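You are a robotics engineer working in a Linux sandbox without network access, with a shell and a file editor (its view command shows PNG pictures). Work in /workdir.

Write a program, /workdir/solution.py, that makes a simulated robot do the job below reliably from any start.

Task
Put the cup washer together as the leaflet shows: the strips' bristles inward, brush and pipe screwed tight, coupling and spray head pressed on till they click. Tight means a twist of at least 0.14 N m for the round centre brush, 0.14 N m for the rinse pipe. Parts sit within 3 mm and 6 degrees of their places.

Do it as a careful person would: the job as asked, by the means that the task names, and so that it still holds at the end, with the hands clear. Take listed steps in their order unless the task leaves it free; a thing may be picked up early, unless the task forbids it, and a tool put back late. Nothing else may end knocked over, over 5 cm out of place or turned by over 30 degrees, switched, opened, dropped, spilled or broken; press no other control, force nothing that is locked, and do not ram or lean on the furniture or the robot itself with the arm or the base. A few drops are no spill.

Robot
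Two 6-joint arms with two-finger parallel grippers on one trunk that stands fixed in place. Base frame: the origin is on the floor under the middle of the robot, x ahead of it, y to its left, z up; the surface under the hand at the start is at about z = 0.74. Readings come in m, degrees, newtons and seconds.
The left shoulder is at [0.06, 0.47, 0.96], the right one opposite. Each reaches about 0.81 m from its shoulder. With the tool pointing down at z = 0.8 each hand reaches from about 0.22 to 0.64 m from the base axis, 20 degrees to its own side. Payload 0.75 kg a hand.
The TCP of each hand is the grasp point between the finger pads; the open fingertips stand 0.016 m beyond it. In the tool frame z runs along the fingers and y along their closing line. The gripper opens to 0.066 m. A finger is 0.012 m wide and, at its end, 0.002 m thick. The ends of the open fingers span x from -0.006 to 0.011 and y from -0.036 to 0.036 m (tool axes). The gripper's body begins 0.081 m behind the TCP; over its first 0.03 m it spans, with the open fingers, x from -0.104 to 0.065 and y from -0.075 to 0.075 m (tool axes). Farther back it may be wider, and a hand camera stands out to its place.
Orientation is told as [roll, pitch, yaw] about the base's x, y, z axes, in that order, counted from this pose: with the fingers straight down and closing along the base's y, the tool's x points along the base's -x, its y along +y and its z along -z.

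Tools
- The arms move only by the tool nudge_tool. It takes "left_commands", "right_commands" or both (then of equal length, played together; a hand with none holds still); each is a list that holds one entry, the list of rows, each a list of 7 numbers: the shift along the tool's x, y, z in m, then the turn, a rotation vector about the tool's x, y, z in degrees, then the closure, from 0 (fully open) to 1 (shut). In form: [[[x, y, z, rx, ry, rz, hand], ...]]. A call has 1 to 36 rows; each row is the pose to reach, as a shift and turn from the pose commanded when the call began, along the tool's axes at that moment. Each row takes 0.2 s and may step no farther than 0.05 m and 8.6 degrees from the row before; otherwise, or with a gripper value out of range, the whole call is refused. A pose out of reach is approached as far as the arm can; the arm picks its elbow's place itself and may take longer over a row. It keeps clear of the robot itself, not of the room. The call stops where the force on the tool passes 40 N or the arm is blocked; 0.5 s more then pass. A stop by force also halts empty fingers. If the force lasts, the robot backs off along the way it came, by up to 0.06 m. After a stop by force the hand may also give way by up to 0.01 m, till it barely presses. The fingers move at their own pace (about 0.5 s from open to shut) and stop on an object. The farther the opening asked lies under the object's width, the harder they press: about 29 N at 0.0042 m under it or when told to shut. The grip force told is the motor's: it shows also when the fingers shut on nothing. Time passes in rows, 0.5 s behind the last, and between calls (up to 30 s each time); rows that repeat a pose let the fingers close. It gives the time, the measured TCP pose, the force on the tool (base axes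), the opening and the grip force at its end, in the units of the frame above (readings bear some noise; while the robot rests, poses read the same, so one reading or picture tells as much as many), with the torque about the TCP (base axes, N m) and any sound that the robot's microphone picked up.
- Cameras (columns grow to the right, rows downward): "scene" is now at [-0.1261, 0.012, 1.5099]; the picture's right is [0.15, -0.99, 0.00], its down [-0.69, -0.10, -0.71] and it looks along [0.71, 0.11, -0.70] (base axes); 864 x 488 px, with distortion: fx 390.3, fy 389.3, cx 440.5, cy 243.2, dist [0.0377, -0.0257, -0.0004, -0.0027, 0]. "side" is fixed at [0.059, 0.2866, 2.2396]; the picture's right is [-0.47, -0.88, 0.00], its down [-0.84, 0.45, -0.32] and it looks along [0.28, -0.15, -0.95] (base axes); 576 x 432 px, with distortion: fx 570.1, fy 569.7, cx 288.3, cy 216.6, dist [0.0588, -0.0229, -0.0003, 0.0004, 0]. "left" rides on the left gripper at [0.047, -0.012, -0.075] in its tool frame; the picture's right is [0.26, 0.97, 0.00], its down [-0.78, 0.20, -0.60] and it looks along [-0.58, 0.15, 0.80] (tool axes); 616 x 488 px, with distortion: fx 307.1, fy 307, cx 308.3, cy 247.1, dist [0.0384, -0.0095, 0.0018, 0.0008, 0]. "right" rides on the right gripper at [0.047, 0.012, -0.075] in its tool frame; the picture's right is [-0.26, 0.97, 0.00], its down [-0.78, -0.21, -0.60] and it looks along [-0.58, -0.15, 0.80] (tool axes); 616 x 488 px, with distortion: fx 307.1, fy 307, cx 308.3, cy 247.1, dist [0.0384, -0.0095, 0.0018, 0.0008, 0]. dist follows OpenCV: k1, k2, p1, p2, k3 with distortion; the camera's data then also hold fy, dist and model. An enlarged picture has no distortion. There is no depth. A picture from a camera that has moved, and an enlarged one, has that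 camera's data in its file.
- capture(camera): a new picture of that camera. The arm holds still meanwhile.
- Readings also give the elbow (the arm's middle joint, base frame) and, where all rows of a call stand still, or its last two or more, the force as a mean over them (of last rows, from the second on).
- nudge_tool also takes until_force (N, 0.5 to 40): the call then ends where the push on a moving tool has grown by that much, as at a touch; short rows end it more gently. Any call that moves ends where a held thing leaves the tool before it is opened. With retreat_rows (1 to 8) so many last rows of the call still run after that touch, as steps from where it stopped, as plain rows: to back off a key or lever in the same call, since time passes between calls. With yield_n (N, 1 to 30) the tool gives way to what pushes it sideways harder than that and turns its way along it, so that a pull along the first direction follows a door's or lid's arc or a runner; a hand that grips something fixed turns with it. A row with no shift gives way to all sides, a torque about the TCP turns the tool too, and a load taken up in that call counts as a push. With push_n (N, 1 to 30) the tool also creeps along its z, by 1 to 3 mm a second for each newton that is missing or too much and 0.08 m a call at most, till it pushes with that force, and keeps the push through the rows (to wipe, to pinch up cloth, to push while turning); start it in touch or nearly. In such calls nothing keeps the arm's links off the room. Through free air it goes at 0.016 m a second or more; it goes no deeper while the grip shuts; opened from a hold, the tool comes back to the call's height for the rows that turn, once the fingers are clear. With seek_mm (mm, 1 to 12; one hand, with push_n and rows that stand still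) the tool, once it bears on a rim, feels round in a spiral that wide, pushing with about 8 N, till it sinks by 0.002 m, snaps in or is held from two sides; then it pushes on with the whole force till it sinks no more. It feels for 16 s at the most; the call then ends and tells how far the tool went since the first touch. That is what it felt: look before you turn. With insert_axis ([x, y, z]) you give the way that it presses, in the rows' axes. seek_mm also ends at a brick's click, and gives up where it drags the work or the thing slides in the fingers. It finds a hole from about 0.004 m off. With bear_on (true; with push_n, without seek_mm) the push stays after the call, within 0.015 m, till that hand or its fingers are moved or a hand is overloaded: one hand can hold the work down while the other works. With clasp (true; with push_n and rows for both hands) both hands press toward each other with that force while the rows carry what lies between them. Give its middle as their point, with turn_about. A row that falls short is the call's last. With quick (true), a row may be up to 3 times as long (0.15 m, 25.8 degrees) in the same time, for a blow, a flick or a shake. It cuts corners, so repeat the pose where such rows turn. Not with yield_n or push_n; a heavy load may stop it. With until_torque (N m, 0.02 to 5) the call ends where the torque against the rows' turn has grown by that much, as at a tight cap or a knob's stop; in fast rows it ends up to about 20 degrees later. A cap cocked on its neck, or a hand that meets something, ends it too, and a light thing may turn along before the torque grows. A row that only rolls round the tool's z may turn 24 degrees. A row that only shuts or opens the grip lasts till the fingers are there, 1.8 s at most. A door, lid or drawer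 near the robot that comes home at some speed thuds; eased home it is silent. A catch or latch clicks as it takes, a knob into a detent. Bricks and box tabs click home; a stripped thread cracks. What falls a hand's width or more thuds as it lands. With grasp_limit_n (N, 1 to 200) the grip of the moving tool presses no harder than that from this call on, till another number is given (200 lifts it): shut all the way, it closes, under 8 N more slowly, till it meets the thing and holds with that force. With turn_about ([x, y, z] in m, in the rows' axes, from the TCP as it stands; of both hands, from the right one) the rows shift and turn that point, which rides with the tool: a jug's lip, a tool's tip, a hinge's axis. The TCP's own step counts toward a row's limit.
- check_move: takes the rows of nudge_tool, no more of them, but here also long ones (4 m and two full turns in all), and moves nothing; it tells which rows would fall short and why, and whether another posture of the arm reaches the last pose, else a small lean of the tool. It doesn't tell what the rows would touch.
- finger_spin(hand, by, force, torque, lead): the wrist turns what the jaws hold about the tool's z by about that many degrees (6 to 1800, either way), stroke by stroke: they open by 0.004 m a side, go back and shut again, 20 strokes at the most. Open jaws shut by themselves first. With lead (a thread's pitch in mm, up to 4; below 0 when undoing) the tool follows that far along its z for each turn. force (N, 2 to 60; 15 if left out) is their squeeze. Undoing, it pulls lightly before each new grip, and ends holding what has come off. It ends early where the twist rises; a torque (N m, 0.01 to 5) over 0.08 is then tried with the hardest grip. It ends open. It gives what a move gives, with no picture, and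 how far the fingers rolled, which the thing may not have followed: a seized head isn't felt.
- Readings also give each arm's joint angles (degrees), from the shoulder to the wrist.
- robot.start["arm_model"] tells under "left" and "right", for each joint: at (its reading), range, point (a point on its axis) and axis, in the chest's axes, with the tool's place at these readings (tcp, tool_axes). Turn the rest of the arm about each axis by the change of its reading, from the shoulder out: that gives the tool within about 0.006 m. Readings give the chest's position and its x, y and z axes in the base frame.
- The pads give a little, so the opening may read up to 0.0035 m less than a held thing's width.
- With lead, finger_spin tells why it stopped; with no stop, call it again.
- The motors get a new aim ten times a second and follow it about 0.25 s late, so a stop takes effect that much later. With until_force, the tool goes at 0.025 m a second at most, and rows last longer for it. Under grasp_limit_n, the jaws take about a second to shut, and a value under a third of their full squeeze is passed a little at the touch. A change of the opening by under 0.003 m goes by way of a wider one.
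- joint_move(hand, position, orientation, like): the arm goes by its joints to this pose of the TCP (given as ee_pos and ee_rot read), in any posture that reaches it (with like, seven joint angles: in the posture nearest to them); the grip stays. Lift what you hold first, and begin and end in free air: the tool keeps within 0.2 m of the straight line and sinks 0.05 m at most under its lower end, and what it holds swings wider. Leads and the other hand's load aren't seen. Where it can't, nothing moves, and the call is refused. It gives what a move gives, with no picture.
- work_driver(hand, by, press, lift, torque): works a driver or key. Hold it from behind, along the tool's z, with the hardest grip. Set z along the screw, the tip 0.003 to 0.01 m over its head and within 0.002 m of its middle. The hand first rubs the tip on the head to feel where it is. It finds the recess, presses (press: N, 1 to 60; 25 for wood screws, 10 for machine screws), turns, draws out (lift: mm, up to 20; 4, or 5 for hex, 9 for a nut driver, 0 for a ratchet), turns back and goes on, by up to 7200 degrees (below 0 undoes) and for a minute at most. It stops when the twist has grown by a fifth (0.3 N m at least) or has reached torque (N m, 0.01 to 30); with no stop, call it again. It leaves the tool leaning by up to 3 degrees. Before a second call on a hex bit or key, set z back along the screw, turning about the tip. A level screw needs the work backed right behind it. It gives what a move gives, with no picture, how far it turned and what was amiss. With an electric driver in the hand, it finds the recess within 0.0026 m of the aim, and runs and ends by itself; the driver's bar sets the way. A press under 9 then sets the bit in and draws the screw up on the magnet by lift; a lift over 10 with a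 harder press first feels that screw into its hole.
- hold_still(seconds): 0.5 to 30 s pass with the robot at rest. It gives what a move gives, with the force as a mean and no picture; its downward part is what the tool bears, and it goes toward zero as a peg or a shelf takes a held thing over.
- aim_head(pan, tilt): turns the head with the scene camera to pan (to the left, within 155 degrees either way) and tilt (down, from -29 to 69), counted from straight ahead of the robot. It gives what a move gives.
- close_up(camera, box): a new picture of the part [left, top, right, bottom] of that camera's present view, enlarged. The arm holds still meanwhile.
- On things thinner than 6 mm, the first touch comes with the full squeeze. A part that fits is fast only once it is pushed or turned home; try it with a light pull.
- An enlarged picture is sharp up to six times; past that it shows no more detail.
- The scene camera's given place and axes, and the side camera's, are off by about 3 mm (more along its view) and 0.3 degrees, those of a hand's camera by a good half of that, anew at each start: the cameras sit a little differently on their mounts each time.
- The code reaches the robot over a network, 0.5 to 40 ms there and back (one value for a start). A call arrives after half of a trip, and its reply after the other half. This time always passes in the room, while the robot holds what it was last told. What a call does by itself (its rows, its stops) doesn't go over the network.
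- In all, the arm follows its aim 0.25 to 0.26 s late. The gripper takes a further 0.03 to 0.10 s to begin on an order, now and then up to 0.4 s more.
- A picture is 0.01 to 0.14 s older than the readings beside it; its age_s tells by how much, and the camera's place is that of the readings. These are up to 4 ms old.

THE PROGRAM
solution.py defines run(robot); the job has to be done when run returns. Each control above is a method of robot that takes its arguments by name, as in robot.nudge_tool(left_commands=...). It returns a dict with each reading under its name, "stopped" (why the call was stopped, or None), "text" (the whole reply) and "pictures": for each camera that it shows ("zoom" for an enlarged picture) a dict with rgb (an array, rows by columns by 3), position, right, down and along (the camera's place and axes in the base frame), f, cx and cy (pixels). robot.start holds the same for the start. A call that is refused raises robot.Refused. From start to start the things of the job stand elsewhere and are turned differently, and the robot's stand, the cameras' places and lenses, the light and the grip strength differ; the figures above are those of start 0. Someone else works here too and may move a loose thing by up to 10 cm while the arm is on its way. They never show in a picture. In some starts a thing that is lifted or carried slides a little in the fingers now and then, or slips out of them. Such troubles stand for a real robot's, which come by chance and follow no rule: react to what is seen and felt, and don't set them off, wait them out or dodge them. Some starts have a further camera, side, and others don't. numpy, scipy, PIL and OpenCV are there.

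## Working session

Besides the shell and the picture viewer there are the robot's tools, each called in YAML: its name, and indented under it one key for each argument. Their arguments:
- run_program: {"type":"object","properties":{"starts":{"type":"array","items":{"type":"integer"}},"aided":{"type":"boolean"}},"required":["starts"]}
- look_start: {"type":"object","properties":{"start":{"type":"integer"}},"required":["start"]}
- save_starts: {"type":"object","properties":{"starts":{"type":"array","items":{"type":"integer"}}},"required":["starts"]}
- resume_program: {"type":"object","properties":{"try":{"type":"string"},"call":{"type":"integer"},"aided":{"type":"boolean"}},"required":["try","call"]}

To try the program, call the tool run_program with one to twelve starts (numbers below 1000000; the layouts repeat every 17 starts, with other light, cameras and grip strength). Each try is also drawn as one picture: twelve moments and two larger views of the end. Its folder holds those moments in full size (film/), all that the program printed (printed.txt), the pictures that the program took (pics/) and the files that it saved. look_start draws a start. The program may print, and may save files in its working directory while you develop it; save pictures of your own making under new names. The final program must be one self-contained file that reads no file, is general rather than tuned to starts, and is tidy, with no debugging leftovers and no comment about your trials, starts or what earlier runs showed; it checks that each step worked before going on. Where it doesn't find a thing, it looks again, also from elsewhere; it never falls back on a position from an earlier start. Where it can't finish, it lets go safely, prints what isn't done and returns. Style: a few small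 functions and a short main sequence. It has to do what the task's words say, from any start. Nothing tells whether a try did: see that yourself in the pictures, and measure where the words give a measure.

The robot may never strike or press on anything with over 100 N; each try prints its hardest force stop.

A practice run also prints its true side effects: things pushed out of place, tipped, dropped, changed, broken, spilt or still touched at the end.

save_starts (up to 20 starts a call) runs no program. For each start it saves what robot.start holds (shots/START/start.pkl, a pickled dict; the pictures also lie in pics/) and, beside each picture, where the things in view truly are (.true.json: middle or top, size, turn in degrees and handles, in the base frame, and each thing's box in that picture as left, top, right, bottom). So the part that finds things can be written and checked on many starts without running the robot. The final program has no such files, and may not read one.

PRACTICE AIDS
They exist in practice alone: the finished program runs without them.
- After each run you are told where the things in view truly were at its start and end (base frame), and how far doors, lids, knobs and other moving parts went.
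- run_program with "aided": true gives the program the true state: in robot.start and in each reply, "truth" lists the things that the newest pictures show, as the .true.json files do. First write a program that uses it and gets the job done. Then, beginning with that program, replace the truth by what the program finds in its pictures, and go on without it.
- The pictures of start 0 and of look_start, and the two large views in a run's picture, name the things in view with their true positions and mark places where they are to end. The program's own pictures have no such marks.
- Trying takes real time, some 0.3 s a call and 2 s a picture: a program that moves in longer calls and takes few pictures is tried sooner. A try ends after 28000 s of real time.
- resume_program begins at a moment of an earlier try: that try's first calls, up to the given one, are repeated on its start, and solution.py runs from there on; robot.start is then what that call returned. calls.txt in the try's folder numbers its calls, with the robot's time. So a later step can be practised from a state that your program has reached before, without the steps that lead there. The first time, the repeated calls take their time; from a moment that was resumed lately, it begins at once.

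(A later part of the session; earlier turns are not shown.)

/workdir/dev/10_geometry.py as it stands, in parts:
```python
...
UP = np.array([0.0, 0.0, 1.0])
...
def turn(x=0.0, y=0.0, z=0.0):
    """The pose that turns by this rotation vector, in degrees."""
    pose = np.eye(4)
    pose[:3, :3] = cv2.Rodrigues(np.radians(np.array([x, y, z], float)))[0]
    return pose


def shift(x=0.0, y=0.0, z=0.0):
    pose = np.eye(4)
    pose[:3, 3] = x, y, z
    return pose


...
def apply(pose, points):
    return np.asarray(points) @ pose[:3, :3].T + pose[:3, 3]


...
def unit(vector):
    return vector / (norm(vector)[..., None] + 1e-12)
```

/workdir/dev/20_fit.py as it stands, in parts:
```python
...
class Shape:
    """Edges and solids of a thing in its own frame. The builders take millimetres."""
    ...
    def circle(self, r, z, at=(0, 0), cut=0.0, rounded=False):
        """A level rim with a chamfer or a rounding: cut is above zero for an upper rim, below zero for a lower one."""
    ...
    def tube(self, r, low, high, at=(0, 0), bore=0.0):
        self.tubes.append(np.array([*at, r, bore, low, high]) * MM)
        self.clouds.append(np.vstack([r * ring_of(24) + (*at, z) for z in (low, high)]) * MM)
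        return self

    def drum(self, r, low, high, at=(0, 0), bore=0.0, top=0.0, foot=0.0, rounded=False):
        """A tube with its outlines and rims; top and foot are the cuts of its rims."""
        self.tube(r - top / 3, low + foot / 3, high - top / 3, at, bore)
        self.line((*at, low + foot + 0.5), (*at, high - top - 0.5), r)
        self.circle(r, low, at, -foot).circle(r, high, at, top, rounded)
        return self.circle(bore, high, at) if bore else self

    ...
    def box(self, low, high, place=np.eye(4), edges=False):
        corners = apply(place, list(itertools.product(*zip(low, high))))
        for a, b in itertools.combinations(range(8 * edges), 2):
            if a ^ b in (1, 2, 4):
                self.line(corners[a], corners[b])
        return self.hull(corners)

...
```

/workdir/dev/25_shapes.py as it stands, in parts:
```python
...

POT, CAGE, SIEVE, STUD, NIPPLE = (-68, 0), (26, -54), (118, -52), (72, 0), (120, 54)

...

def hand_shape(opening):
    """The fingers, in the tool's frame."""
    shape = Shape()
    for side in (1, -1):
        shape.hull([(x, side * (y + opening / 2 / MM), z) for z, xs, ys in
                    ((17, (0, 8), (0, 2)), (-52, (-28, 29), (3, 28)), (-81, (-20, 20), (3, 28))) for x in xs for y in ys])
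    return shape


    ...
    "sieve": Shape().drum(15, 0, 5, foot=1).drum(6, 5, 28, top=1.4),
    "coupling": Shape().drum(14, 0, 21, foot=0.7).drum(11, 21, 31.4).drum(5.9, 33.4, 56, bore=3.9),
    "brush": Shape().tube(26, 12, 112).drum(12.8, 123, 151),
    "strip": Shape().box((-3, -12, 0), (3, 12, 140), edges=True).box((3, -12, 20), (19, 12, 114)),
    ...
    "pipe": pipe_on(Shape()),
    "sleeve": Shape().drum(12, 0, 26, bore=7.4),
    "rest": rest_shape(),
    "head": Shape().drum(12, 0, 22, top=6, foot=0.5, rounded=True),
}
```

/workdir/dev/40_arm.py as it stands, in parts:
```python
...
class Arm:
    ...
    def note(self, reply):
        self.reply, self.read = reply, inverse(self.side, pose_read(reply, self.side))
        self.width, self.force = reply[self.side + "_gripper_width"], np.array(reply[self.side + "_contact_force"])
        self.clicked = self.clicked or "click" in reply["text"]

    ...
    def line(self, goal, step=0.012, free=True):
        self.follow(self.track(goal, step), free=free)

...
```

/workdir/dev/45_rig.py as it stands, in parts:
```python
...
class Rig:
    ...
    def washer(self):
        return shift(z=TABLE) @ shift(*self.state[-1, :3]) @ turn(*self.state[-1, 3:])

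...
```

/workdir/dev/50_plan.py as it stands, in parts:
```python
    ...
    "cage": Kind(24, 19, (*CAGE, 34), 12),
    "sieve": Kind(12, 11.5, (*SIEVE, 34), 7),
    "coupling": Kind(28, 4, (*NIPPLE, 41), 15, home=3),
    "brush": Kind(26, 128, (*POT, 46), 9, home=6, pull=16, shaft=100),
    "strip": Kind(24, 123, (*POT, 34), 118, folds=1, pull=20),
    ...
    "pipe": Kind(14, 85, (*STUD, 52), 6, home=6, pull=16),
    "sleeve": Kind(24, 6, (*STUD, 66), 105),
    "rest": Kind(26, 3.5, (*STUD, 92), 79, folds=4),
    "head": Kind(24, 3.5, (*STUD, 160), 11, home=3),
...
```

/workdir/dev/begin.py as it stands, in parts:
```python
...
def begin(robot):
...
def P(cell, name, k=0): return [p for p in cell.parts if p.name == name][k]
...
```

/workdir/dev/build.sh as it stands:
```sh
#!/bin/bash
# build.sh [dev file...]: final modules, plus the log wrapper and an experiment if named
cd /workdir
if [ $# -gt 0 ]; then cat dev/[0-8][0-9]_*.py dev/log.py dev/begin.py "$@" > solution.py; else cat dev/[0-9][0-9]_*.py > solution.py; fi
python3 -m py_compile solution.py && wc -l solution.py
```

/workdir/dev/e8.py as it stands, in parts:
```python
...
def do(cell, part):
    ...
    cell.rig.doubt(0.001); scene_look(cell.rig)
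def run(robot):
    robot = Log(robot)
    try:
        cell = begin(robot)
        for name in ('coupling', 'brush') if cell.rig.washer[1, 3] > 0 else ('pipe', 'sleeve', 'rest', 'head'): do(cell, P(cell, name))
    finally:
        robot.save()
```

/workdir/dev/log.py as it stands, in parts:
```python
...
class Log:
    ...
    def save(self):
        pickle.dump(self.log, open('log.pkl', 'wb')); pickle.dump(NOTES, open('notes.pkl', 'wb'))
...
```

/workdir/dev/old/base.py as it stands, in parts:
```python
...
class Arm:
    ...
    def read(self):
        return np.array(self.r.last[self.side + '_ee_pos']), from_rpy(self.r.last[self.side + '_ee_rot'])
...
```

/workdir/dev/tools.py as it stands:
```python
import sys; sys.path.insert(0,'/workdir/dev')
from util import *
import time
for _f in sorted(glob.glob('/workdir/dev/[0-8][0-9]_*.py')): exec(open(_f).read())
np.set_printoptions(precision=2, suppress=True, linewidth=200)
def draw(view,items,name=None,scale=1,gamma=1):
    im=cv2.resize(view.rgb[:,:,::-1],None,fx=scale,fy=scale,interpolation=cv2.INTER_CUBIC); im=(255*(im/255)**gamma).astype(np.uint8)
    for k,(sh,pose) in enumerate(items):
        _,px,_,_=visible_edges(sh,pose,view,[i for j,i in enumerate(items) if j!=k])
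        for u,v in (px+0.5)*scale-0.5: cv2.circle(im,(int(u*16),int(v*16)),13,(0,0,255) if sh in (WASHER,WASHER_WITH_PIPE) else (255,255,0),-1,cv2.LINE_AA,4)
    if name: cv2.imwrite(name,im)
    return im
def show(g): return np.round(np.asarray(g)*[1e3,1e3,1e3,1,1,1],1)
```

View /workdir/start0/pics/000_scene.png

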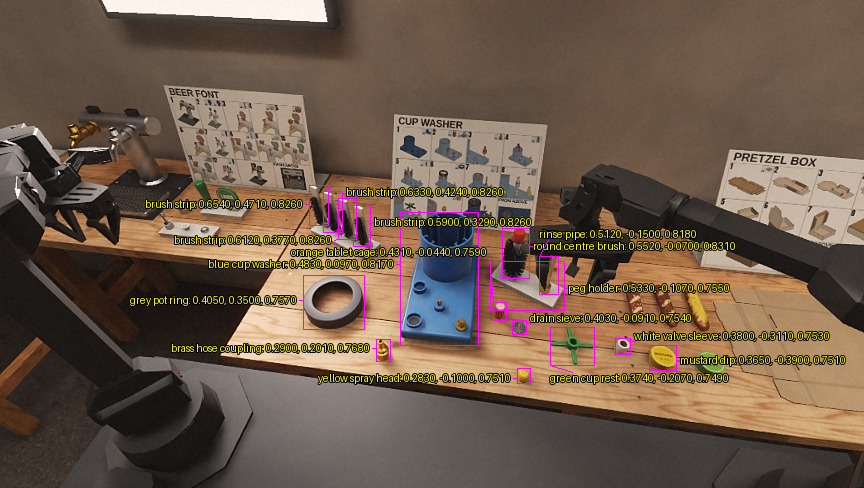

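View /workdir/view/lay0.png

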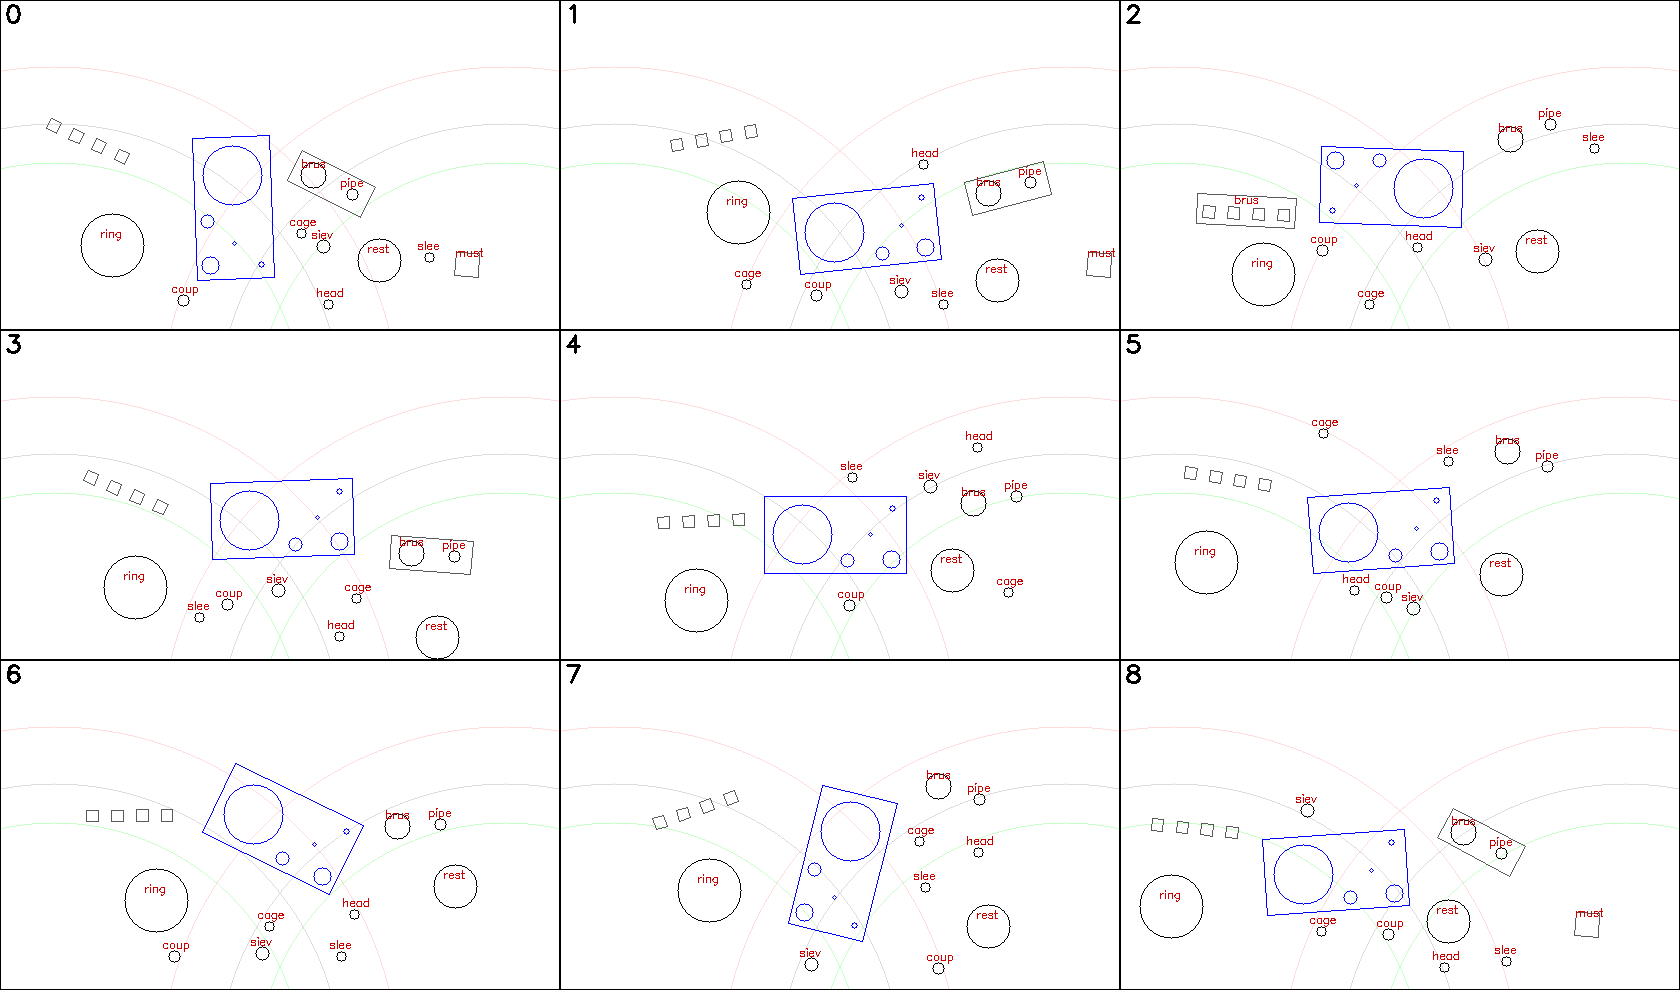

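```bash
cd /workdir && python3 - <<'E'
import re
p='dev/25_shapes.py'; s=open(p).read()
a=s.index('POT, CAGE'); b=s.index('def hand_shape')
s=s[:a]+'''POT, CAGE, SIEVE, STUD, NIPPLE = (-66, 0), (27, -54), (118, -52.5), (74, 0), (120.3, 54.4)
DECK = 34


def washer_shape():
    shape = Shape().box((-146.8, -78.8, 7), (146.8, 78.8, DECK - 1.2))
    corners = np.array([(-143.3, -75.3, 0), (143.3, -75.3, 0), (143.3, 75.3, 0), (-143.3, 75.3, 0)])
    for (z, sign), k in itertools.product(((10.5, -1), (29, 1)), range(4)):
        shape.line(corners[k - 1] + z * UP, corners[k] + z * UP, 4.7, unit(corners[k - 1] + corners[k]) + sign * UP)
    shape.drum(64, DECK, 154, POT, 60).circle(11, 40, POT)
    shape.drum(16, DECK, 46, CAGE, 13.2).drum(19, DECK, 42, SIEVE, 16)
    shape.drum(12.8, DECK, 46, STUD).drum(4.5, 46, 58, STUD, top=1)
    shape.drum(13, DECK, 40, NIPPLE).drum(7.2, 40, 58, NIPPLE, top=1.3)
    for k, side in itertools.product(range(4), (1, -1)):
        rib = [(56, 12.7), (48.8, 12.7), (48.8, 9.5), (47, 9.5), (47, 15.8), (56, 15.8)]
        rib = apply(shift(*POT, 152) @ turn(z=45 + 90 * k), [(x, side * y, 0) for x, y in rib])
        for a in (0, 3, 4):
            shape.line(rib[a], rib[a + 1])
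    return shape


def pipe_on(shape, at=(0, 0), z=0):
    return shape.drum(13, z, z + 22, at).drum(7, z + 22, z + 125, at, top=1.4)


def rest_shape():
    shape = Shape().drum(12.8, 0, 18, bore=8.4, top=0.5)
    for k in range(4):
        shape.box((12, -3.5, 0), (45.6, 3.5, 6.5), turn(z=90 * k), edges=True)
    return shape


'''+s[b:]
s=s.replace('''Shape().drum(14, 0, 21, foot=0.7).drum(11, 21, 31.4).drum(5.9, 33.4, 56, bore=3.9)''','''Shape().drum(14, 0, 22, foot=0.5).drum(11, 22, 32).drum(5.8, 33.8, 56, bore=3.9)''')
s=s.replace('''Shape().tube(26, 12, 112).drum(12.8, 123, 151)''','''Shape().tube(26, 16, 110).drum(9, 0, 14).line((0, 0, 113), (0, 0, 122), 9).drum(13, 123, 151, top=0.5)''')
s=s.replace('bore=7.4','bore=7.7').replace('top=6, foot=0.5, rounded','top=7, foot=0.5, rounded')
open(p,'w').write(s)
p='dev/50_plan.py'; s=open(p).read()
s=s.replace('(*NIPPLE, 41), 15, home=3','(*NIPPLE, 41), 17, home=1').replace('(*POT, 46), 9, home=6','(*POT, 46), 10.5, home=6').replace('(*STUD, 66), 105','(*STUD, 68), 103').replace('(*STUD, 92), 79','(*STUD, 94), 77').replace('(*SIEVE, 34), 7)','(*SIEVE, 34), 8)')
open(p,'w').write(s)
p='dev/40_arm.py'; s=open(p).read()
s=s.replace('"click" in reply["text"]','"snap" in reply["text"]')
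open(p,'w').write(s)
E
cat > dev/e9.py <<'E'
def run(robot):
    robot = Log(robot)
    try:
        cell = begin(robot)
        for name in ('cage', 'sieve'): do(cell, P(cell, name))
        if cell.rig.washer[1, 3] > 0:
            strips = [p for p in cell.parts if p.name == 'strip']
            for p in strips: do(cell, p)
            do(cell, P(cell, 'ring'))
    finally:
        robot.save()
E
python3 - <<'E'
s=open('/workdir/dev/e8.py').read()
open('/workdir/dev/e8.py','w').write(s[:s.index('def run(robot)')])
E
dev/build.sh dev/e8.py dev/e9.py; cat dev/calib.py
```

```text
1105 solution.py
# calib.py name [runs...] : bundle-fit the numbers marked ~ in the templates below to the noted views
from shownotes import *
import re
T = {
'cage': 'Shape().drum(12, 0, 38, top=~0.6, foot=~1.3).circle(~10.3, 38)',
'sieve': 'Shape().drum(15, 0, ~5, foot=~1).drum(~6, 5, 28, top=~1.4)',
'coupling': 'Shape().drum(~14, 0, ~21, foot=~0.7).drum(~11, ~21.2, ~31.4).drum(~5.9, ~33.4, 56, bore=~3.9)',
'brush': 'Shape().tube(26, 16, 110).drum(~13, ~123, 151).drum(~9, 0, 16).drum(~9, 110, 123)',
'pipe': 'Shape().drum(~13, 0, ~20).drum(~7, 20, 125, top=~1.3)',
'sleeve': 'Shape().drum(~12, 0, 26, bore=~7.4)',
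'head': 'Shape().drum(~12, 0, 22, top=~6, foot=~0.5, rounded=True)',
'rest': 'rest(~12.8, ~8.2, ~0.5, ~3.7, ~6, ~45.2)',
'ring': 'Shape().drum(~68.5, 0, 34, bore=~47.5, top=~4, foot=~0.5, rounded=True)',
'washer': """(plate(~4.5, ~10, ~29.5, -148, 148, 80).drum(~64, 34, 154, (-66, 0), ~60).drum(~16, 34, ~46, (~27, ~-54), ~13.2).drum(~19, 34, ~42, (~118.3, ~-52.5), ~16.1)
 .drum(~13, 34, ~46, (S := (74, 0))).drum(~4.5, 46, ~58, S, top=1).drum(~13, 34, ~40, (N := (~120.3, ~54.3))).drum(~7, 40, ~58.5, N, top=1)
 .ribs(~12.7, ~48.5, ~9.5, ~47, ~15.8, ~152))""",
}
def rest(r, bore, top, w, h, l):
    shape = Shape().drum(r, 0, 18, bore=bore, top=top)
    for k in range(4): shape.box((12, -w, 0), (l, w, h), turn(z=90 * k), edges=True)
    return shape
def plate(r, z0, z1, x0, x, y):
    x0, x, y = x0 + r, x - r, y - r
    shape = Shape().box((x0 - 2.3, -78.8, 7), (x + 2.3, 78.8, 32.5)); corners = np.array([(x0, -y, 0), (x, -y, 0), (x, y, 0), (x0, y, 0)])
    for (z, sign), k in itertools.product(((z0, -1), (z1, 1)), range(4)):
        shape.line(corners[k - 1] + z * UP, corners[k] + z * UP, r, unit(corners[k - 1] + corners[k]) + sign * UP)
    return shape
def ribs(shape, a, b, c, d, e, z):
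    for k, side in itertools.product(range(4), (1, -1)):
        rib = apply(shift(-66, 0, z) @ turn(z=45 + 90 * k), [(x, side * y, 0) for x, y in [(56, a), (b, a), (b, c), (d, c), (d, e), (56, e)]])
        for i in (0, 3, 4): shape.line(rib[i], rib[i + 1])
    return shape
Shape.ribs = ribs
def gather(name, runs, least):
    out = []
    for run in [r for p in runs for r in sorted(glob.glob(f'runs/{p}*'))]:
        L, files = pics_of(run)
        for nt in pickle.load(open(run + '/notes.pkl', 'rb')):
            if nt['share'] < least: continue
            hand = [(hand_shape(nt['extra'][3]), nt['extra'][2])] if nt['tag'] in ('far', 'both') else []
            if name == 'washer' and nt['tag'] in ('lock', 'far'): out.append([view_of(nt, files), nt['extra'][0] @ shift(x=OFF), [(SHAPES[nt['name']], nt['pose'])] + hand + [(SHAPES['pipe'], nt['extra'][0] @ shift(STUD[0] * MM, 0, 0.046))] * nt.get('pipe', 0)])
            elif nt['name'] == name and nt['tag'] in ('spot', 'held', 'both'): out.append([view_of(nt, files), nt['pose'], hand])
    return out[::1 + len(out) // 70]
def solve(text, data):
    p0 = np.array([float(x) for x in re.findall(r'~(-?[\d.]+)', text)]); form = re.sub(r'~(-?[\d.]+)', '{}', text); p = p0 + 1e-3
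    make = lambda p: eval(form.format(*p))
    for spread in (6, 4, 4, 3, 3, 2, 2, 2, 1.5, 1.5, 1.5):
        while any(len(make(p + 1e-4 * e).samples) != len(make(p).samples) for e in np.eye(len(p))): p = p + 3e-3 * np.random.randn(len(p))
        sh = make(p); alts = [make(p + 1e-4 * e) for e in np.eye(len(p))]; A = np.eye(len(p)) / 1.0; b = (p0 - p) / 1.0; shares = []
        for d in data:
            v, pose, others = d; pivot = v.pose[:3, 3] + 0.1 * v.pose[:3, 2]
            d[1] = pose = fit(sh, pose, [v], np.array([.003] * 3 + [1.5] * 3), pivot, others, spreads=(spread, spread))[0]
            pts, px, nm, keep = visible_edges(sh, pose, v, others)
            if len(px) < 10: continue
            off, w = edge_offsets(v, px, nm, spread); shares.append((w * (abs(off) < spread)).mean()); w = w / (1 + (off / spread) ** 2) / spread ** 2
            eye = apply(inv(pose), v.pose[:3, 3])
            Jp = np.array([((v.project(apply(pose, a.outline(eye)[0][keep])) - px) * nm).sum(1) / 1e-4 for a in alts]).T
            Jx = np.array([((v.project(apply(twist(e * 1e-5, pivot), pts)) - px) * nm).sum(1) / 1e-5 for e in np.eye(6)]).T
            Hxx = Jx.T @ (Jx * w[:, None]) + np.diag(1 / np.array([.003] * 3 + [1.5] * 3) ** 2); Hpx = Jp.T @ (Jx * w[:, None])
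            A += Jp.T @ (Jp * w[:, None]) - Hpx @ np.linalg.solve(Hxx, Hpx.T); b += Jp.T @ (w * off) - Hpx @ np.linalg.solve(Hxx, Jx.T @ (w * off))
        p = p + np.linalg.solve(A, b)
    sd = np.sqrt(np.diag(np.linalg.inv(A)))
    print(len(data), 'views, share', np.mean(shares).round(2), form.format(*[f'{x:.2f}' + ('?' if s > 0.25 else '') for x, s in zip(p, sd)]))
OFF = 0
if __name__ == '__main__':
    for name in sys.argv[1].split(','): print(name, end=' '); solve(T[name], gather(name, sys.argv[2:], 0.6 if name == 'washer' else 0.4))
```

View /workdir/view/lay1.png

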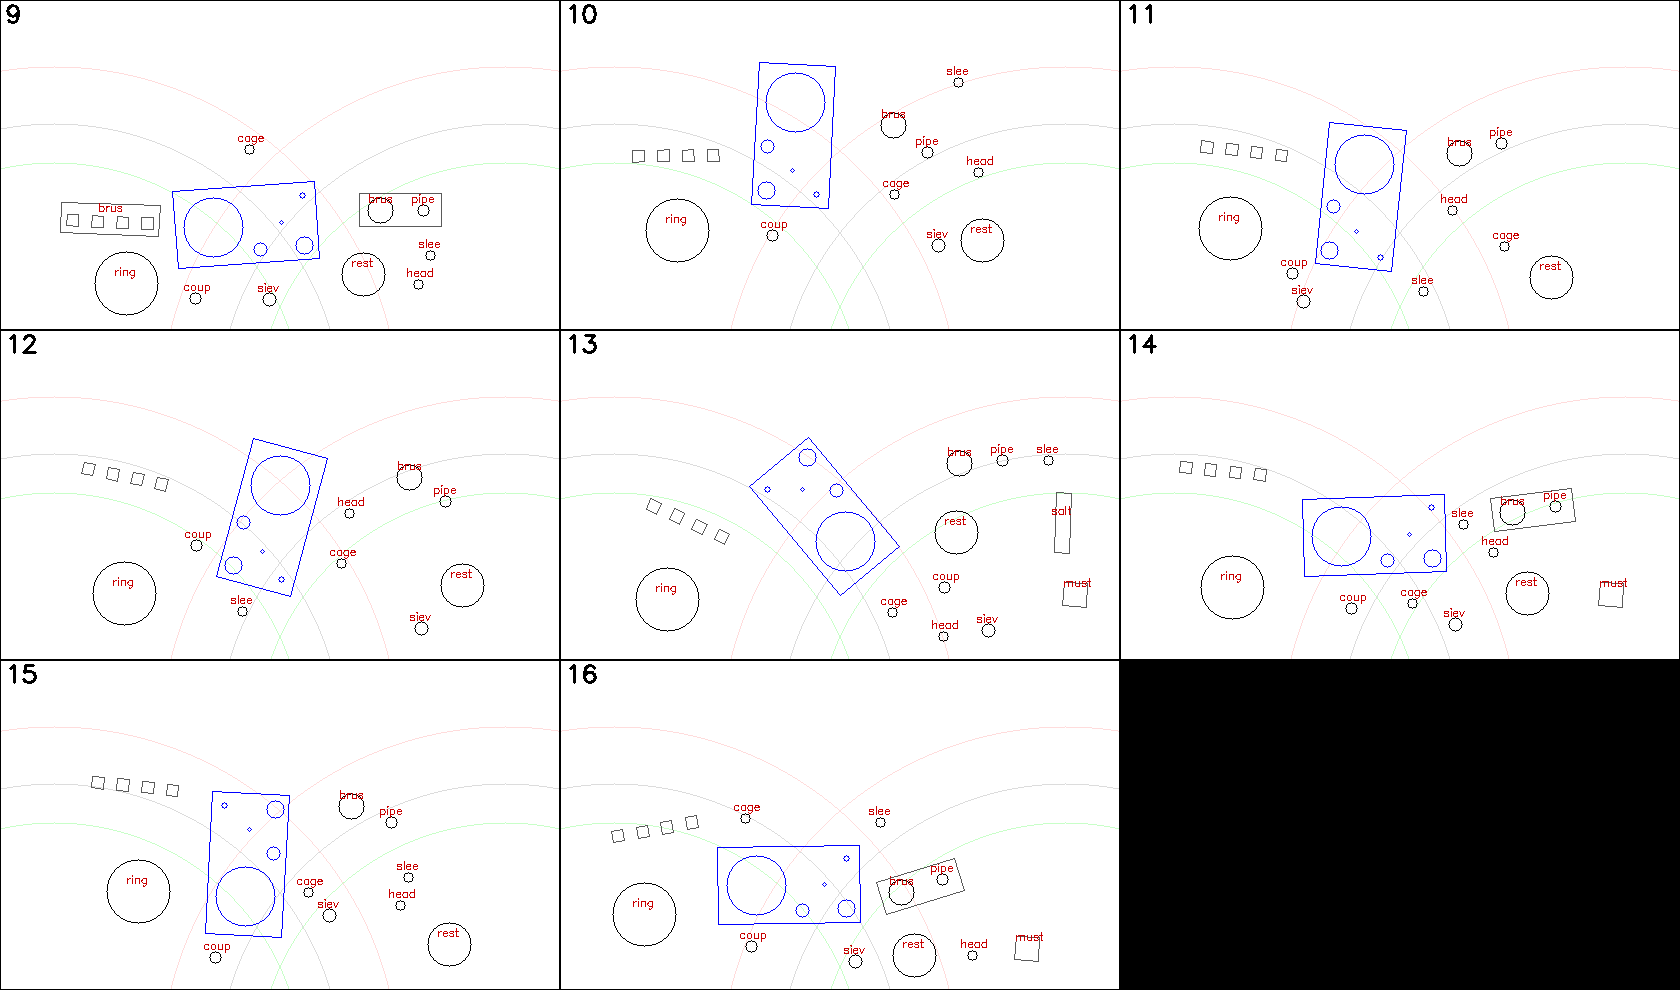

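run_program:
  starts: [9]
  aided: true

```text
start 9: the program crashed; ended at 479 s after 308 calls; force stops 0; side effects: none; picture: runs/015_start9/film.png
truly, at the start (base frame, m): blue cup washer middle [0.448, 0.07, 0.817], turned -86.0 degrees; brush strip middle [0.458, 0.432, 0.826], turned -92.0 degrees; brush strip middle [0.455, 0.38, 0.826], turned -92.0 degrees; brush strip middle [0.453, 0.328, 0.826], turned -92.0 degrees; brush strip middle [0.451, 0.276, 0.826], turned -92.0 degrees; grey pot ring middle [0.326, 0.32, 0.757], turned 79.0 degrees; drain sieve middle [0.292, 0.022, 0.754], turned 173.0 degrees; orange tablet cage middle [0.605, 0.063, 0.759], turned 145.0 degrees; white valve sleeve middle [0.384, -0.314, 0.753], turned -55.0 degrees; green cup rest middle [0.345, -0.174, 0.749], turned -28.0 degrees; round centre brush middle [0.479, -0.209, 0.831], turned 90.0 degrees; brass hose coupling middle [0.294, 0.177, 0.768], turned -14.0 degrees; rinse pipe middle [0.479, -0.299, 0.818], turned 90.0 degrees; yellow spray head middle [0.323, -0.288, 0.751], turned -87.0 degrees; peg holder middle [0.479, -0.251, 0.755], turned -90.0 degrees; brush strip holder middle [0.46, 0.354, 0.757], turned -92.0 degrees
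truly, at the end (base frame, m): blue cup washer middle [0.448, 0.07, 0.817], turned -86.0 degrees; brush strip middle [0.461, 0.12, 0.845], turned -131.0 degrees; brush strip middle [0.472, 0.17, 0.844], turned -41.0 degrees; brush strip middle [0.408, 0.165, 0.844], turned 49.0 degrees; brush strip middle [0.42, 0.007, 0.786], turned -47.0 degrees; grey pot ring middle [0.449, 0.132, 0.908], turned 167.0 degrees; drain sieve middle [0.405, -0.051, 0.788], turned 154.0 degrees; orange tablet cage middle [0.605, 0.063, 0.759], turned 145.0 degrees; white valve sleeve middle [0.384, -0.314, 0.753], turned -55.0 degrees; green cup rest middle [0.345, -0.174, 0.749], turned -28.0 degrees; round centre brush middle [0.479, -0.209, 0.831], turned 90.0 degrees; brass hose coupling middle [0.294, 0.177, 0.768], turned -14.0 degrees; rinse pipe middle [0.479, -0.299, 0.818], turned 90.0 degrees; yellow spray head middle [0.323, -0.288, 0.751], turned -87.0 degrees; herb dip middle [0.315, -0.535, 0.751], turned -89.0 degrees; mustard dip middle [0.315, -0.44, 0.751], turned -93.0 degrees
 TRUE brush strip xy [-97.6 -33.3] foot 34 tilt 0 yaw 135.0
   TRUE brush strip xy [ 60.9 -32.3] foot 34 tilt 90 yaw 39.0
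ring left tilt 10 [-17.  17. 134. -10.  37. 152.] [-45.  23.  87.  -5.  61.  28.]
252  spot ring 0.82 [-0.  -0.6  0.5  0.1 -0.1 -0. ]
255  spot ring 0.87 [ 0.4  0.4  0.2  0.1 -0.1 -0. ]
257  width 0.0179 0.021
262  held 0.9 [ 0.1  1.3  1.6  0.  -1.6  0. ] lock 0.8 far 0.88 both 0.72 [ 0.6 -0.3  1.4 -0.2 -1.5] in seat [-0.3 -0.2 42.4] [-0.4 -2.9]
268  held 0.93 [ 1.   0.3  2.   0.5 -2.  -0. ] lock 0.82 far 0.9 both 0.75 [ 0.2 -0.2  1.  -0.3 -1.3] in seat [-2.   0.5 31. ] [ 0.6 -1.6]
274  held 0.94 [ 0.2  0.4  0.9  0.4 -0.7 -0. ] lock 0.79 far 0.92 both 0.74 [ 0.5 -0.3  0.7 -0.5 -1.1] in seat [ 0.6  0.5 32.2] [ 0.  -0.4]
280  entered [ 0.3 -0.4 -2.7 -0.2 -0.1  0.1] [-0.9  0.9 -1.2]
281  nudged [ 0.7 -0.7 -2.8 -0.2 -0.2  0.1] [ 0.2 -0.3 -0.1]
283  held 0.93 [ 0.2  0.1  0.5  0.1 -0.4 -0. ] lock 0.83 far 0.91 both 0.75 [ 0.3 -0.2  0.3 -0.4 -0.9] in seat [-0.7  0.4 31.1] [ 0.2 -0.2]
287  entered [-0.2 -0.7 -2.8 -0.3 -0.1 -0.3] [-0.3 -0.6 -1. ]
288  nudged [-0.  -0.8 -2.9 -0.3 -0.1 -0.3] [ 0.3 -0.6  0. ]
290  held 0.94 [ 0.1  0.   0.2  0.  -0.2 -0. ] lock 0.81 far 0.9 both 0.75 [ 0.5 -0.3  0.3 -0.4 -0.8] in seat [ 0.4 -0.3 31.1] [ 0.1 -0.1]
297  entered [ 1.4 -0.2 -4.  -0.3 -0.3  0.1] [-0.3  0.4 -1.3]
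298  nudged [ 1.3  0.8 -5.   0.1 -0.3  0. ] [-0.5  0.   0.1]
299  down [ 1.7 -4.8 11.3 -1.5 -0.9  0.3] [-0.8  0.4  9.8]
300  held 0.32 [ 1.4  0.7 -1.4  1.4  1.1 -0. ] lock 0.75 far 0.8 both 0.44 [-1.4  0.5  1.  -0.7 -2.2] in seat [ 3.8  4.5 11.6] [-0.4 -1.2]
   TRUE grey pot ring xy [-61.8   5.3] foot 133 tilt 12 yaw -107.0
Traceback (most recent call last):
  File "solution.py", line 1103, in run
    do(cell, P(cell, 'ring'))
    ~~^^^^^^^^^^^^^^^^^^^^^^^
  File "solution.py", line 1094, in do
    cell.rig.doubt(0.001); scene_look(cell.rig)
                           ~~~~~~~~~~^^^^^^^^^^
  File "solution.py", line 1021, in scene_look
    rig.place_washer(find_washer(v)); return rig.lock(v)
    ~~~~~~~~~~~~~~~~^^^^^^^^^^^^^^^^
  File "solution.py", line 540, in place_washer
    self.state[-1, [0, 1, 5]] = *pose[:2, 3], bearing(pose[:3, 0])
                                 ~~~~^^^^^^^
TypeError: 'NoneType' object is not subscriptable
```

```bash
cd /workdir && cut -c1-190 runs/015_start9/printed.txt | head -120
```

```text
calib left 0.9 [ 0.39 -0.21  0.07 -1.57 -1.05  0.75]
calib right 0.92 [-0.75 -0.2   0.15  0.99  1.78 -2.78]
cage no hold
sieve right tilt 10 [65. 46. 76.  1. 48. -4.] [51. 42. 77. -0. 51.  2.]
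13  spot sieve 0.83 [-3.2  3.2 -2.7  0.1 -0.1  0. ]
17  spot sieve 0.8 [-0.2  0.1 -0.4  0.1 -0.1 -0. ]
19  width 0.0103 0.012
24  held 0.69 [-0.9 -0.9  1.2 -0.5 -0.1  0. ] lock 0.8 far 0.72 both 0.84 [-0.4 -0.4  1.8 -0.2  0.3] in seat [-0.1  1.3 27.6] [-0.4 -0.5]
30  held 0.77 [-0.3 -0.3  0.4 -0.3 -0.1 -0. ] lock 0.75 far 0.72 both 0.83 [-0.7 -0.6  1.2 -0.1  0.1] in seat [-0.9  1.  10.1] [ 0.  -0.6]
36  entered [ 0.1  0.  -1.4  0.2 -0.1  0. ] [-1.9 -0.8  1.7]
37  nudged [-0.2 -0.5 -1.8  0.1  0.   0.1] [0.5 0.2 0.7]
39  held 0.78 [-0.  -0.1  0.2  0.  -0.2  0. ] lock 0.78 far 0.73 both 0.84 [-0.3 -0.3  1.1 -0.1  0.2] in seat [-1.2  1.3 10.8] [ 0.1 -0.1]
45  entered [-0.3  0.6 -3.   0.1  0.1  0.1] [ 0.  -0.1  0.3]
46  nudged [-0.5 -0.4 -3.6  0.   0.1  0.1] [ 0.4 -0.2  0. ]
48  held 0.81 [-0.1 -0.   0.1  0.  -0.  -0. ] lock 0.77 far 0.74 both 0.83 [-0.1 -0.1  1.1 -0.1  0.2] in seat [ 0.8 -0.8 11.2] [0.1 0.1]
57  entered [-0.7  0.3 -6.5  0.  -0.1  0.1] [-0.3  0.8  0. ]
58  down [ 0.   0.5  0.4  0.1 -0.1  0.2] [-2.  -0.9  3.2]
59  held 0.75 [ 0.8  0.8 -0.6  1.  -0.8 -0. ] lock 0.72 far 0.75 both 0.72 [ 0.8  0.7 -1.9 -0.4  0.5] in seat [-2.2  2.5 -3.1] [ 0.7 -0.9]
   TRUE drain sieve xy [117.7 -51.3] foot 34 tilt 0 yaw -120.0
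strip left tilt 20 [ -6.   6. 118.   2.  36.  -6.] [-41.  31.  76.   0.  54.  -0.]
69  spot strip 0.83 [ 1.8 -2.1  1.3  0.  -1.7 -0.7]
72  spot strip 0.95 [ 2.  -0.6  0.7 -0.  -1.  -0.3]
74  width 0.0228 0.024
79  held 0.78 [ 2.5 -0.3  0.  -0.5 -1.3  0.4] lock 0.87 far 0.93 both 0.21 [-0.5  0.3  0.3  0.   0.1] in seat [ -0.7   0.5 130. ] [1.  0.4]
83  held 0.74 [ 2.6 -1.2  0.4 -0.6 -1.3  0.6] lock 0.86 far 0.94 both 0.35 [ 0.7 -0.5 -2.1 -0.2 -0.3] in seat [ -3.1  -0.9 118.3] [1.7 0.6]
87  held 0.9 [ 2.8 -0.9  0.1 -0.4 -1.2  0.5] lock 0.87 far 0.93 both 0.25 [ 0.3 -0.2 -1.2 -0.1 -0.2] in seat [ -1.8   0.2 121.3] [0.9 0.3]
93  entered [ 0.7  0.3 -8.2  0.3  0.1  0. ] [ 0.4  0.1 -0.5]
94  down [-2.3  3.3  4.8  0.4  0.3  0.1] [-7.4  7.  11.6]
95  held 0.57 [-1.3  2.4  0.2  1.4  1.  -0.2] lock 0.91 far 0.89 both 0.39 [ 0.3 -0.2 -1.4  0.3  0.4] in seat [ 6.5 -2.7  1.7] [-2.4  0.4]
   TRUE brush strip xy [-49.   16.5] foot 34 tilt 13 yaw -45.0
   TRUE brush strip xy [-310.    25.7] foot 15 tilt 2 yaw -5.0
   TRUE brush strip xy [-258.2   21.1] foot 15 tilt 2 yaw -5.0
   TRUE brush strip xy [-206.4   16.4] foot 15 tilt 2 yaw -5.0
strip left tilt 20 [-15.   7. 116.   7.  37. -18.] [-43.  34.  69.  20.  78. -97.]
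105  spot strip 0.87 [-0.2 -1.8  0.8 -0.3 -1.8  0.1]
107  spot strip 0.96 [ 2.3 -0.5  0.6 -0.  -1.1 -0.3]
109  width 0.0228 0.024
114  held 0.92 [-1.2 -0.1 -0.5 -0.2  0.4  0.1] lock 0.96 far 0.86 both 0.9 [-0.2 -0.6  0.1 -0.3  0.2] in seat [ -1.2  -2.3 126.8] [-0.5  0.4]
120  held 0.92 [-0.1  0.5 -0.1 -0.   0.2  0.1] lock 0.97 far 0.87 both 0.92 [-0.3 -0.7  0.4 -0.3  0.2] in seat [  0.2   0.3 121.3] [-0.3  0.1]
126  entered [-0.2  1.3 -1.6 -0.1 -0.3 -0.1] [-2.8  2.5 -1.4]
127  nudged [ 0.5  1.3 -3.1 -0.1 -0.4 -0.1] [ 3.4 -1.3  1.7]
129  held 0.82 [ 0.1 -0.3 -0.  -0.2  0.   0.1] lock 0.96 far 0.85 both 0.9 [-0.2 -0.4  0.  -0.2  0.1] in seat [ -0.8  -1.  124.2] [ 0.  -0.1]
135  entered [ 1.3  0.7 -7.6  0.3 -0.1 -0.2] [-0.2 -0.2 -0.3]
136  down [ 0.2  0.2  0.2  0.1 -0.1 -0. ] [-1.4  0.2  0.6]
137  held 0.67 [ 0.8 -0.7  0.1 -0.2 -0.4 -0.5] lock 0.89 far 0.88 both 0.72 [-0.  -0.   0.2 -0.   0. ] in seat [-2.8  1.8  0.1] [ 0.4 -0.4]
   TRUE brush strip xy [-49.   16.5] foot 34 tilt 13 yaw -45.0
   TRUE brush strip xy [-98.1  30.9] foot 34 tilt 0 yaw 45.0
   TRUE brush strip xy [-258.2   20.1] foot 15 tilt 2 yaw -5.0
   TRUE brush strip xy [-206.4   15.4] foot 15 tilt 2 yaw -5.0
strip left tilt 10 [ -24.   21.   93.   10.   69. -115.] [-37.  24.  85. -11.  72.  97.]
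147  spot strip 0.53 [ 3.7 12.5  0.5  1.  -0.9 -1.5]
149  spot strip 0.54 [-0.2 -2.8  0.5  0.4  0.4 -0.2]
153  width 0.0061 0.006
158  held 0.48 [ 1.5  0.5 -0.1  0.3 -0.3 -1. ] lock 0.87 far 0.96 both 0.29 [-0.3 -0.5 -2.2 -2.2  1.3] in seat [  2.2  -3.2 126.6] [-0.8  2.1]
164  held 0.5 [ 1.5  1.9  0.1  0.8 -0.5  0.1] lock 0.85 far 0.95 both 0.38 [ 0.3  0.3  0.4 -2.1  1.2] in seat [  0.2   3.  121.8] [-0.3  1.3]
167  entered [ 2.2  0.1 -0.4 -0.4 -0.8  0.3] [-0.3  1.3  3.8]
168  nudged [ 2.   0.2 -0.3 -0.4 -0.7  0.2] [-1.3  1.   0.9]
170  held 0.53 [ 1.   2.3  0.2  0.9 -0.4  0.3] lock 0.86 far 0.95 both 0.37 [ 0.3  0.4  0.5 -2.1  1.2] in seat [ -0.9   4.4 120.3] [ 0.6 -1.1]
175  held 0.59 [ 1.4  2.2  0.2  0.9 -0.6  0.3] lock 0.85 far 0.96 both 0.56 [-0.1  0.   0.7 -1.4  0.8] in seat [  0.3   2.  121.9] [ 0.  -1.9]
179  held 0.63 [ 2.2  3.   0.2  1.  -0.8  0.2] lock 0.86 far 0.94 both 0.35 [ 0.2  0.2  0.3 -1.1  0.6] in seat [ -1.7   4.7 120.9] [ 0.3 -1.7]
183  entered [ 0.  -0.7  0.3 -0.6 -0.5  0.1] [ 0.4 -0.7  3.8]
184  nudged [ 0.  -0.6  0.3 -0.6 -0.5  0.1] [ 0.8 -0.9  3.9]
186  held 0.63 [-0.   0.1 -0.3 -0.2  0.2  0. ] lock 0.84 far 0.96 both 0.38 [ 0.3  0.2 -0.6 -0.8  0.5] in seat [ -3.   -0.7 121.1] [0.  1.4]
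192  entered [ 1.2 -0.7 -0.9 -0.4 -0.7  0.2] [-0.8  0.1  3.2]
193  nudged [ 1.3 -0.8 -0.9 -0.3 -0.7  0.2] [ 0.6 -0.6  5.3]
195  held 0.65 [ 0.2  0.5 -0.1 -0.1  0.1  0.2] lock 0.86 far 0.96 both 0.36 [ 0.2  0.1  0.2 -0.8  0.5] in seat [  0.9   1.8 121.8] [-0. -0.]
202  entered [ 0.1  0.1 -7.3  0.   0.2  0.1] [-1.3  0.3 -0.1]
203  down [-2.2 -1.3  0.3 -0.1 -0.2 -0.1] [-0.6  0.2  0. ]
204  held 0.26 [ 0.3  0.6  0.2  0.3 -0.1  0.3] lock 0.85 far 0.9 both 0.33 [ 0.1  0.1  0.  -0.9  0.5] in seat [-1.5 -2.5 -0.1] [ 0.  -0.1]
   TRUE brush strip xy [-49.   16.5] foot 34 tilt 13 yaw -45.0
   TRUE brush strip xy [-98.1  30.9] foot 34 tilt 0 yaw 45.0
   TRUE brush strip xy [-97.6 -33.3] foot 34 tilt 0 yaw 135.0
   TRUE brush strip xy [-206.4   15.4] foot 15 tilt 2 yaw -5.0
strip left tilt 30 [-13.  20. 101. -35.  58.  98.] [-45.  31.  77.  -6.  42.  12.]
214  spot strip 0.61 [-1.9  6.8  4.3  1.3 -1.2  0. ]
216  spot strip 0.77 [ 0.1  3.9  0.7  1.2 -0.2  0.2]
218  width 0.0057 0.006
223  held 0.72 [-2.   1.4 -0.7  0.2  0.3  0.4] lock 0.44 far 0.37
229  held 0.81 [-2.1  2.   0.2  0.5  0.6  0.6] lock 0.4 far 0.32
233  held 0.8 [-2.3  2.4  0.3  0.5  0.5  0.9] lock 0.38 far 0.35
239  entered [-0.2  0.8 -5.5  0.1  0.1 -0.1] [-1.   1.1 -1.4]
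240  down [ 2.5 -0.7  3.6 -0.3 -0.5  0.1] [ 0.6 -0.1  1.8]
241  held 0.84 [-1.1  1.4  0.4  0.4  0.2  0.3] lock 0.57 far 0.31
   TRUE brush strip xy [-49.   16.5] foot 34 tilt 13 yaw -45.0
   TRUE brush strip xy [-98.1  30.9] foot 34 tilt 0 yaw 45.0
   TRUE brush strip xy [-97.6 -33.3] foot 34 tilt 0 yaw 135.0
   TRUE brush strip xy [ 60.9 -32.3] foot 34 tilt 90 yaw 39.0
ring left tilt 10 [-17.  17. 134. -10.  37. 152.] [-45.  23.  87.  -5.  61.  28.]
252  spot ring 0.82 [-0.  -0.6  0.5  0.1 -0.1 -0. ]
255  spot ring 0.87 [ 0.4  0.4  0.2  0.1 -0.1 -0. ]
257  width 0.0179 0.021
262  held 0.9 [ 0.1  1.3  1.6  0.  -1.6  0. ] lock 0.8 far 0.88 both 0.72 [ 0.6 -0.3  1.4 -0.2 -1.5] in seat [-0.3 -0.2 42.4] [-0.4 -2.9]
268  held 0.93 [ 1.   0.3  2.   0.5 -2.  -0. ] lock 0.82 far 0.9 both 0.75 [ 0.2 -0.2  1.  -0.3 -1.3] in seat [-2.   0.5 31. ] [ 0.6 -1.6]
274  held 0.94 [ 0.2  0.4  0.9  0.4 -0.7 -0. ] lock 0.79 far 0.92 both 0.74 [ 0.5 -0.3  0.7 -0.5 -1.1] in seat [ 0.6  0.5 32.2] [ 0.  -0.4]
280  entered [ 0.3 -0.4 -2.7 -0.2 -0.1  0.1] [-0.9  0.9 -1.2]
281  nudged [ 0.7 -0.7 -2.8 -0.2 -0.2  0.1] [ 0.2 -0.3 -0.1]
283  held 0.93 [ 0.2  0.1  0.5  0.1 -0.4 -0. ] lock 0.83 far 0.91 both 0.75 [ 0.3 -0.2  0.3 -0.4 -0.9] in seat [-0.7  0.4 31.1] [ 0.2 -0.2]
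287  entered [-0.2 -0.7 -2.8 -0.3 -0.1 -0.3] [-0.3 -0.6 -1. ]
288  nudged [-0.  -0.8 -2.9 -0.3 -0.1 -0.3] [ 0.3 -0.6  0. ]
290  held 0.94 [ 0.1  0.   0.2  0.  -0.2 -0. ] lock 0.81 far 0.9 both 0.75 [ 0.5 -0.3  0.3 -0.4 -0.8] in seat [ 0.4 -0.3 31.1] [ 0.1 -0.1]
297  entered [ 1.4 -0.2 -4.  -0.3 -0.3  0.1] [-0.3  0.4 -1.3]
298  nudged [ 1.3  0.8 -5.   0.1 -0.3  0. ] [-0.5  0.   0.1]
299  down [ 1.7 -4.8 11.3 -1.5 -0.9  0.3] [-0.8  0.4  9.8]
300  held 0.32 [ 1.4  0.7 -1.4  1.4  1.1 -0. ] lock 0.75 far 0.8 both 0.44 [-1.4  0.5  1.  -0.7 -2.2] in seat [ 3.8  4.5 11.6] [-0.4 -1.2]
   TRUE grey pot ring xy [-61.8   5.3] foot 133 tilt 12 yaw -107.0
Traceback (most recent call last):
  File "solution.py", line 1103, in run
    do(cell, P(cell, 'ring'))
    ~~^^^^^^^^^^^^^^^^^^^^^^^
  File "solution.py", line 1094, in do
    cell.rig.doubt(0.001); scene_look(cell.rig)
                           ~~~~~~~~~~^^^^^^^^^^
  File "solution.py", line 1021, in scene_look
    rig.place_washer(find_washer(v)); return rig.lock(v)
    ~~~~~~~~~~~~~~~~^^^^^^^^^^^^^^^^
  File "solution.py", line 540, in place_washer
```

```bash
cd /workdir && python3 dev/shownotes.py 015_start9 3 87 88 114 115 223 224
```

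```text
(no output)
```

View /workdir/view/a.png

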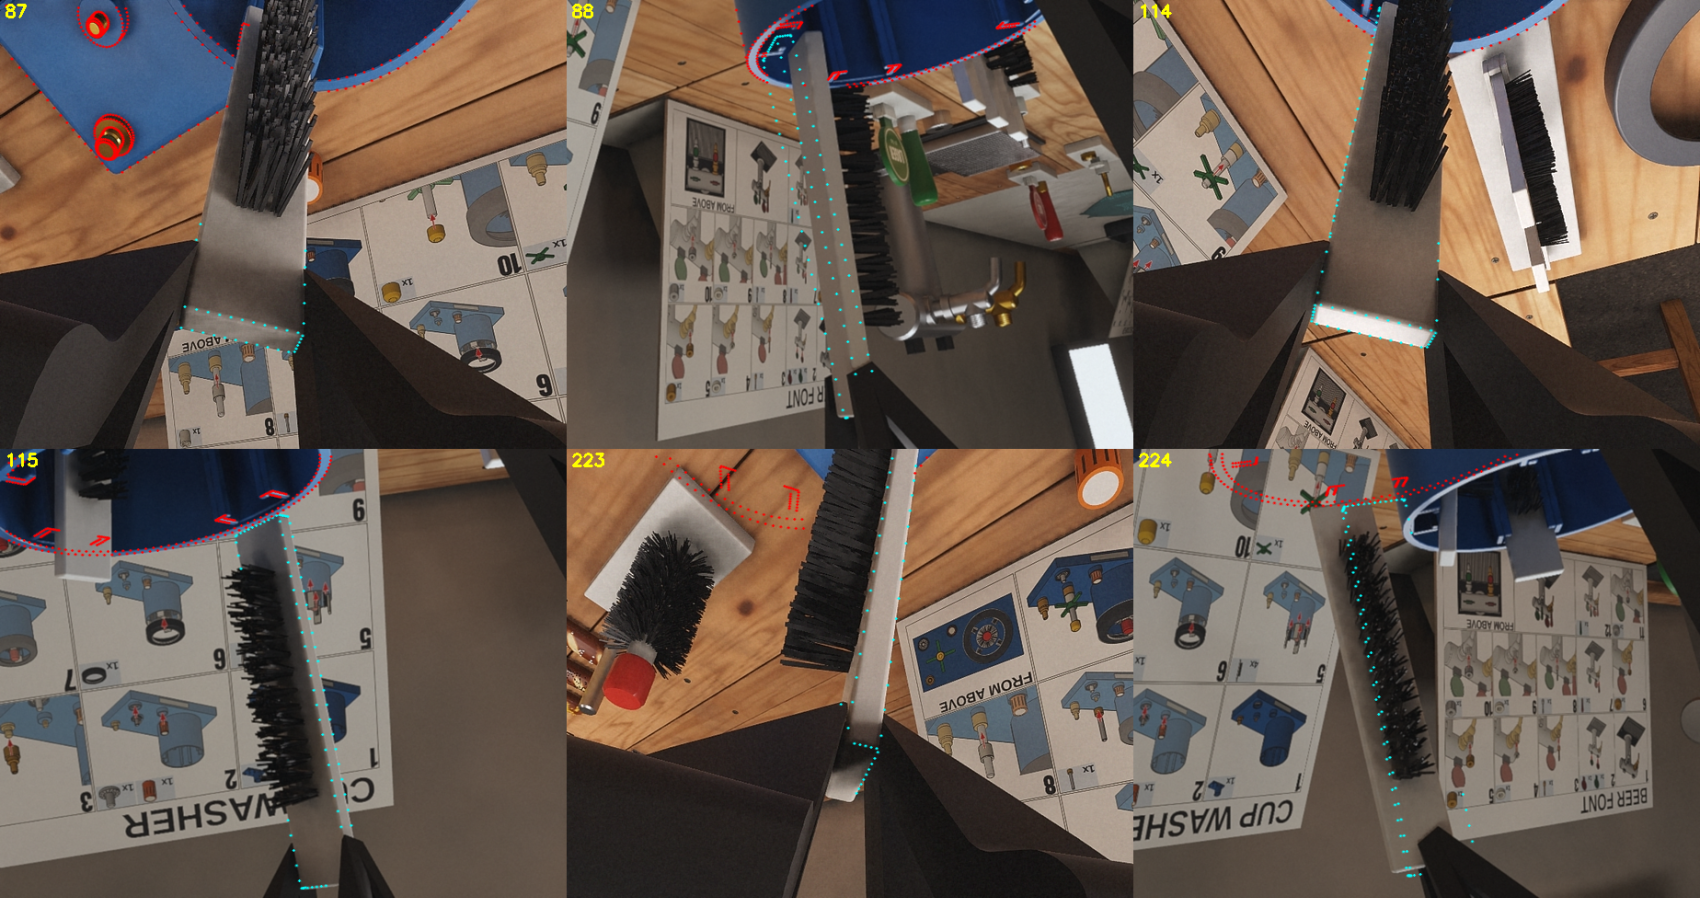

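```bash
cd /workdir && python3 dev/shownotes.py 015_start9 3 137 138 107 204 205 275
```

```text
(no output)
```

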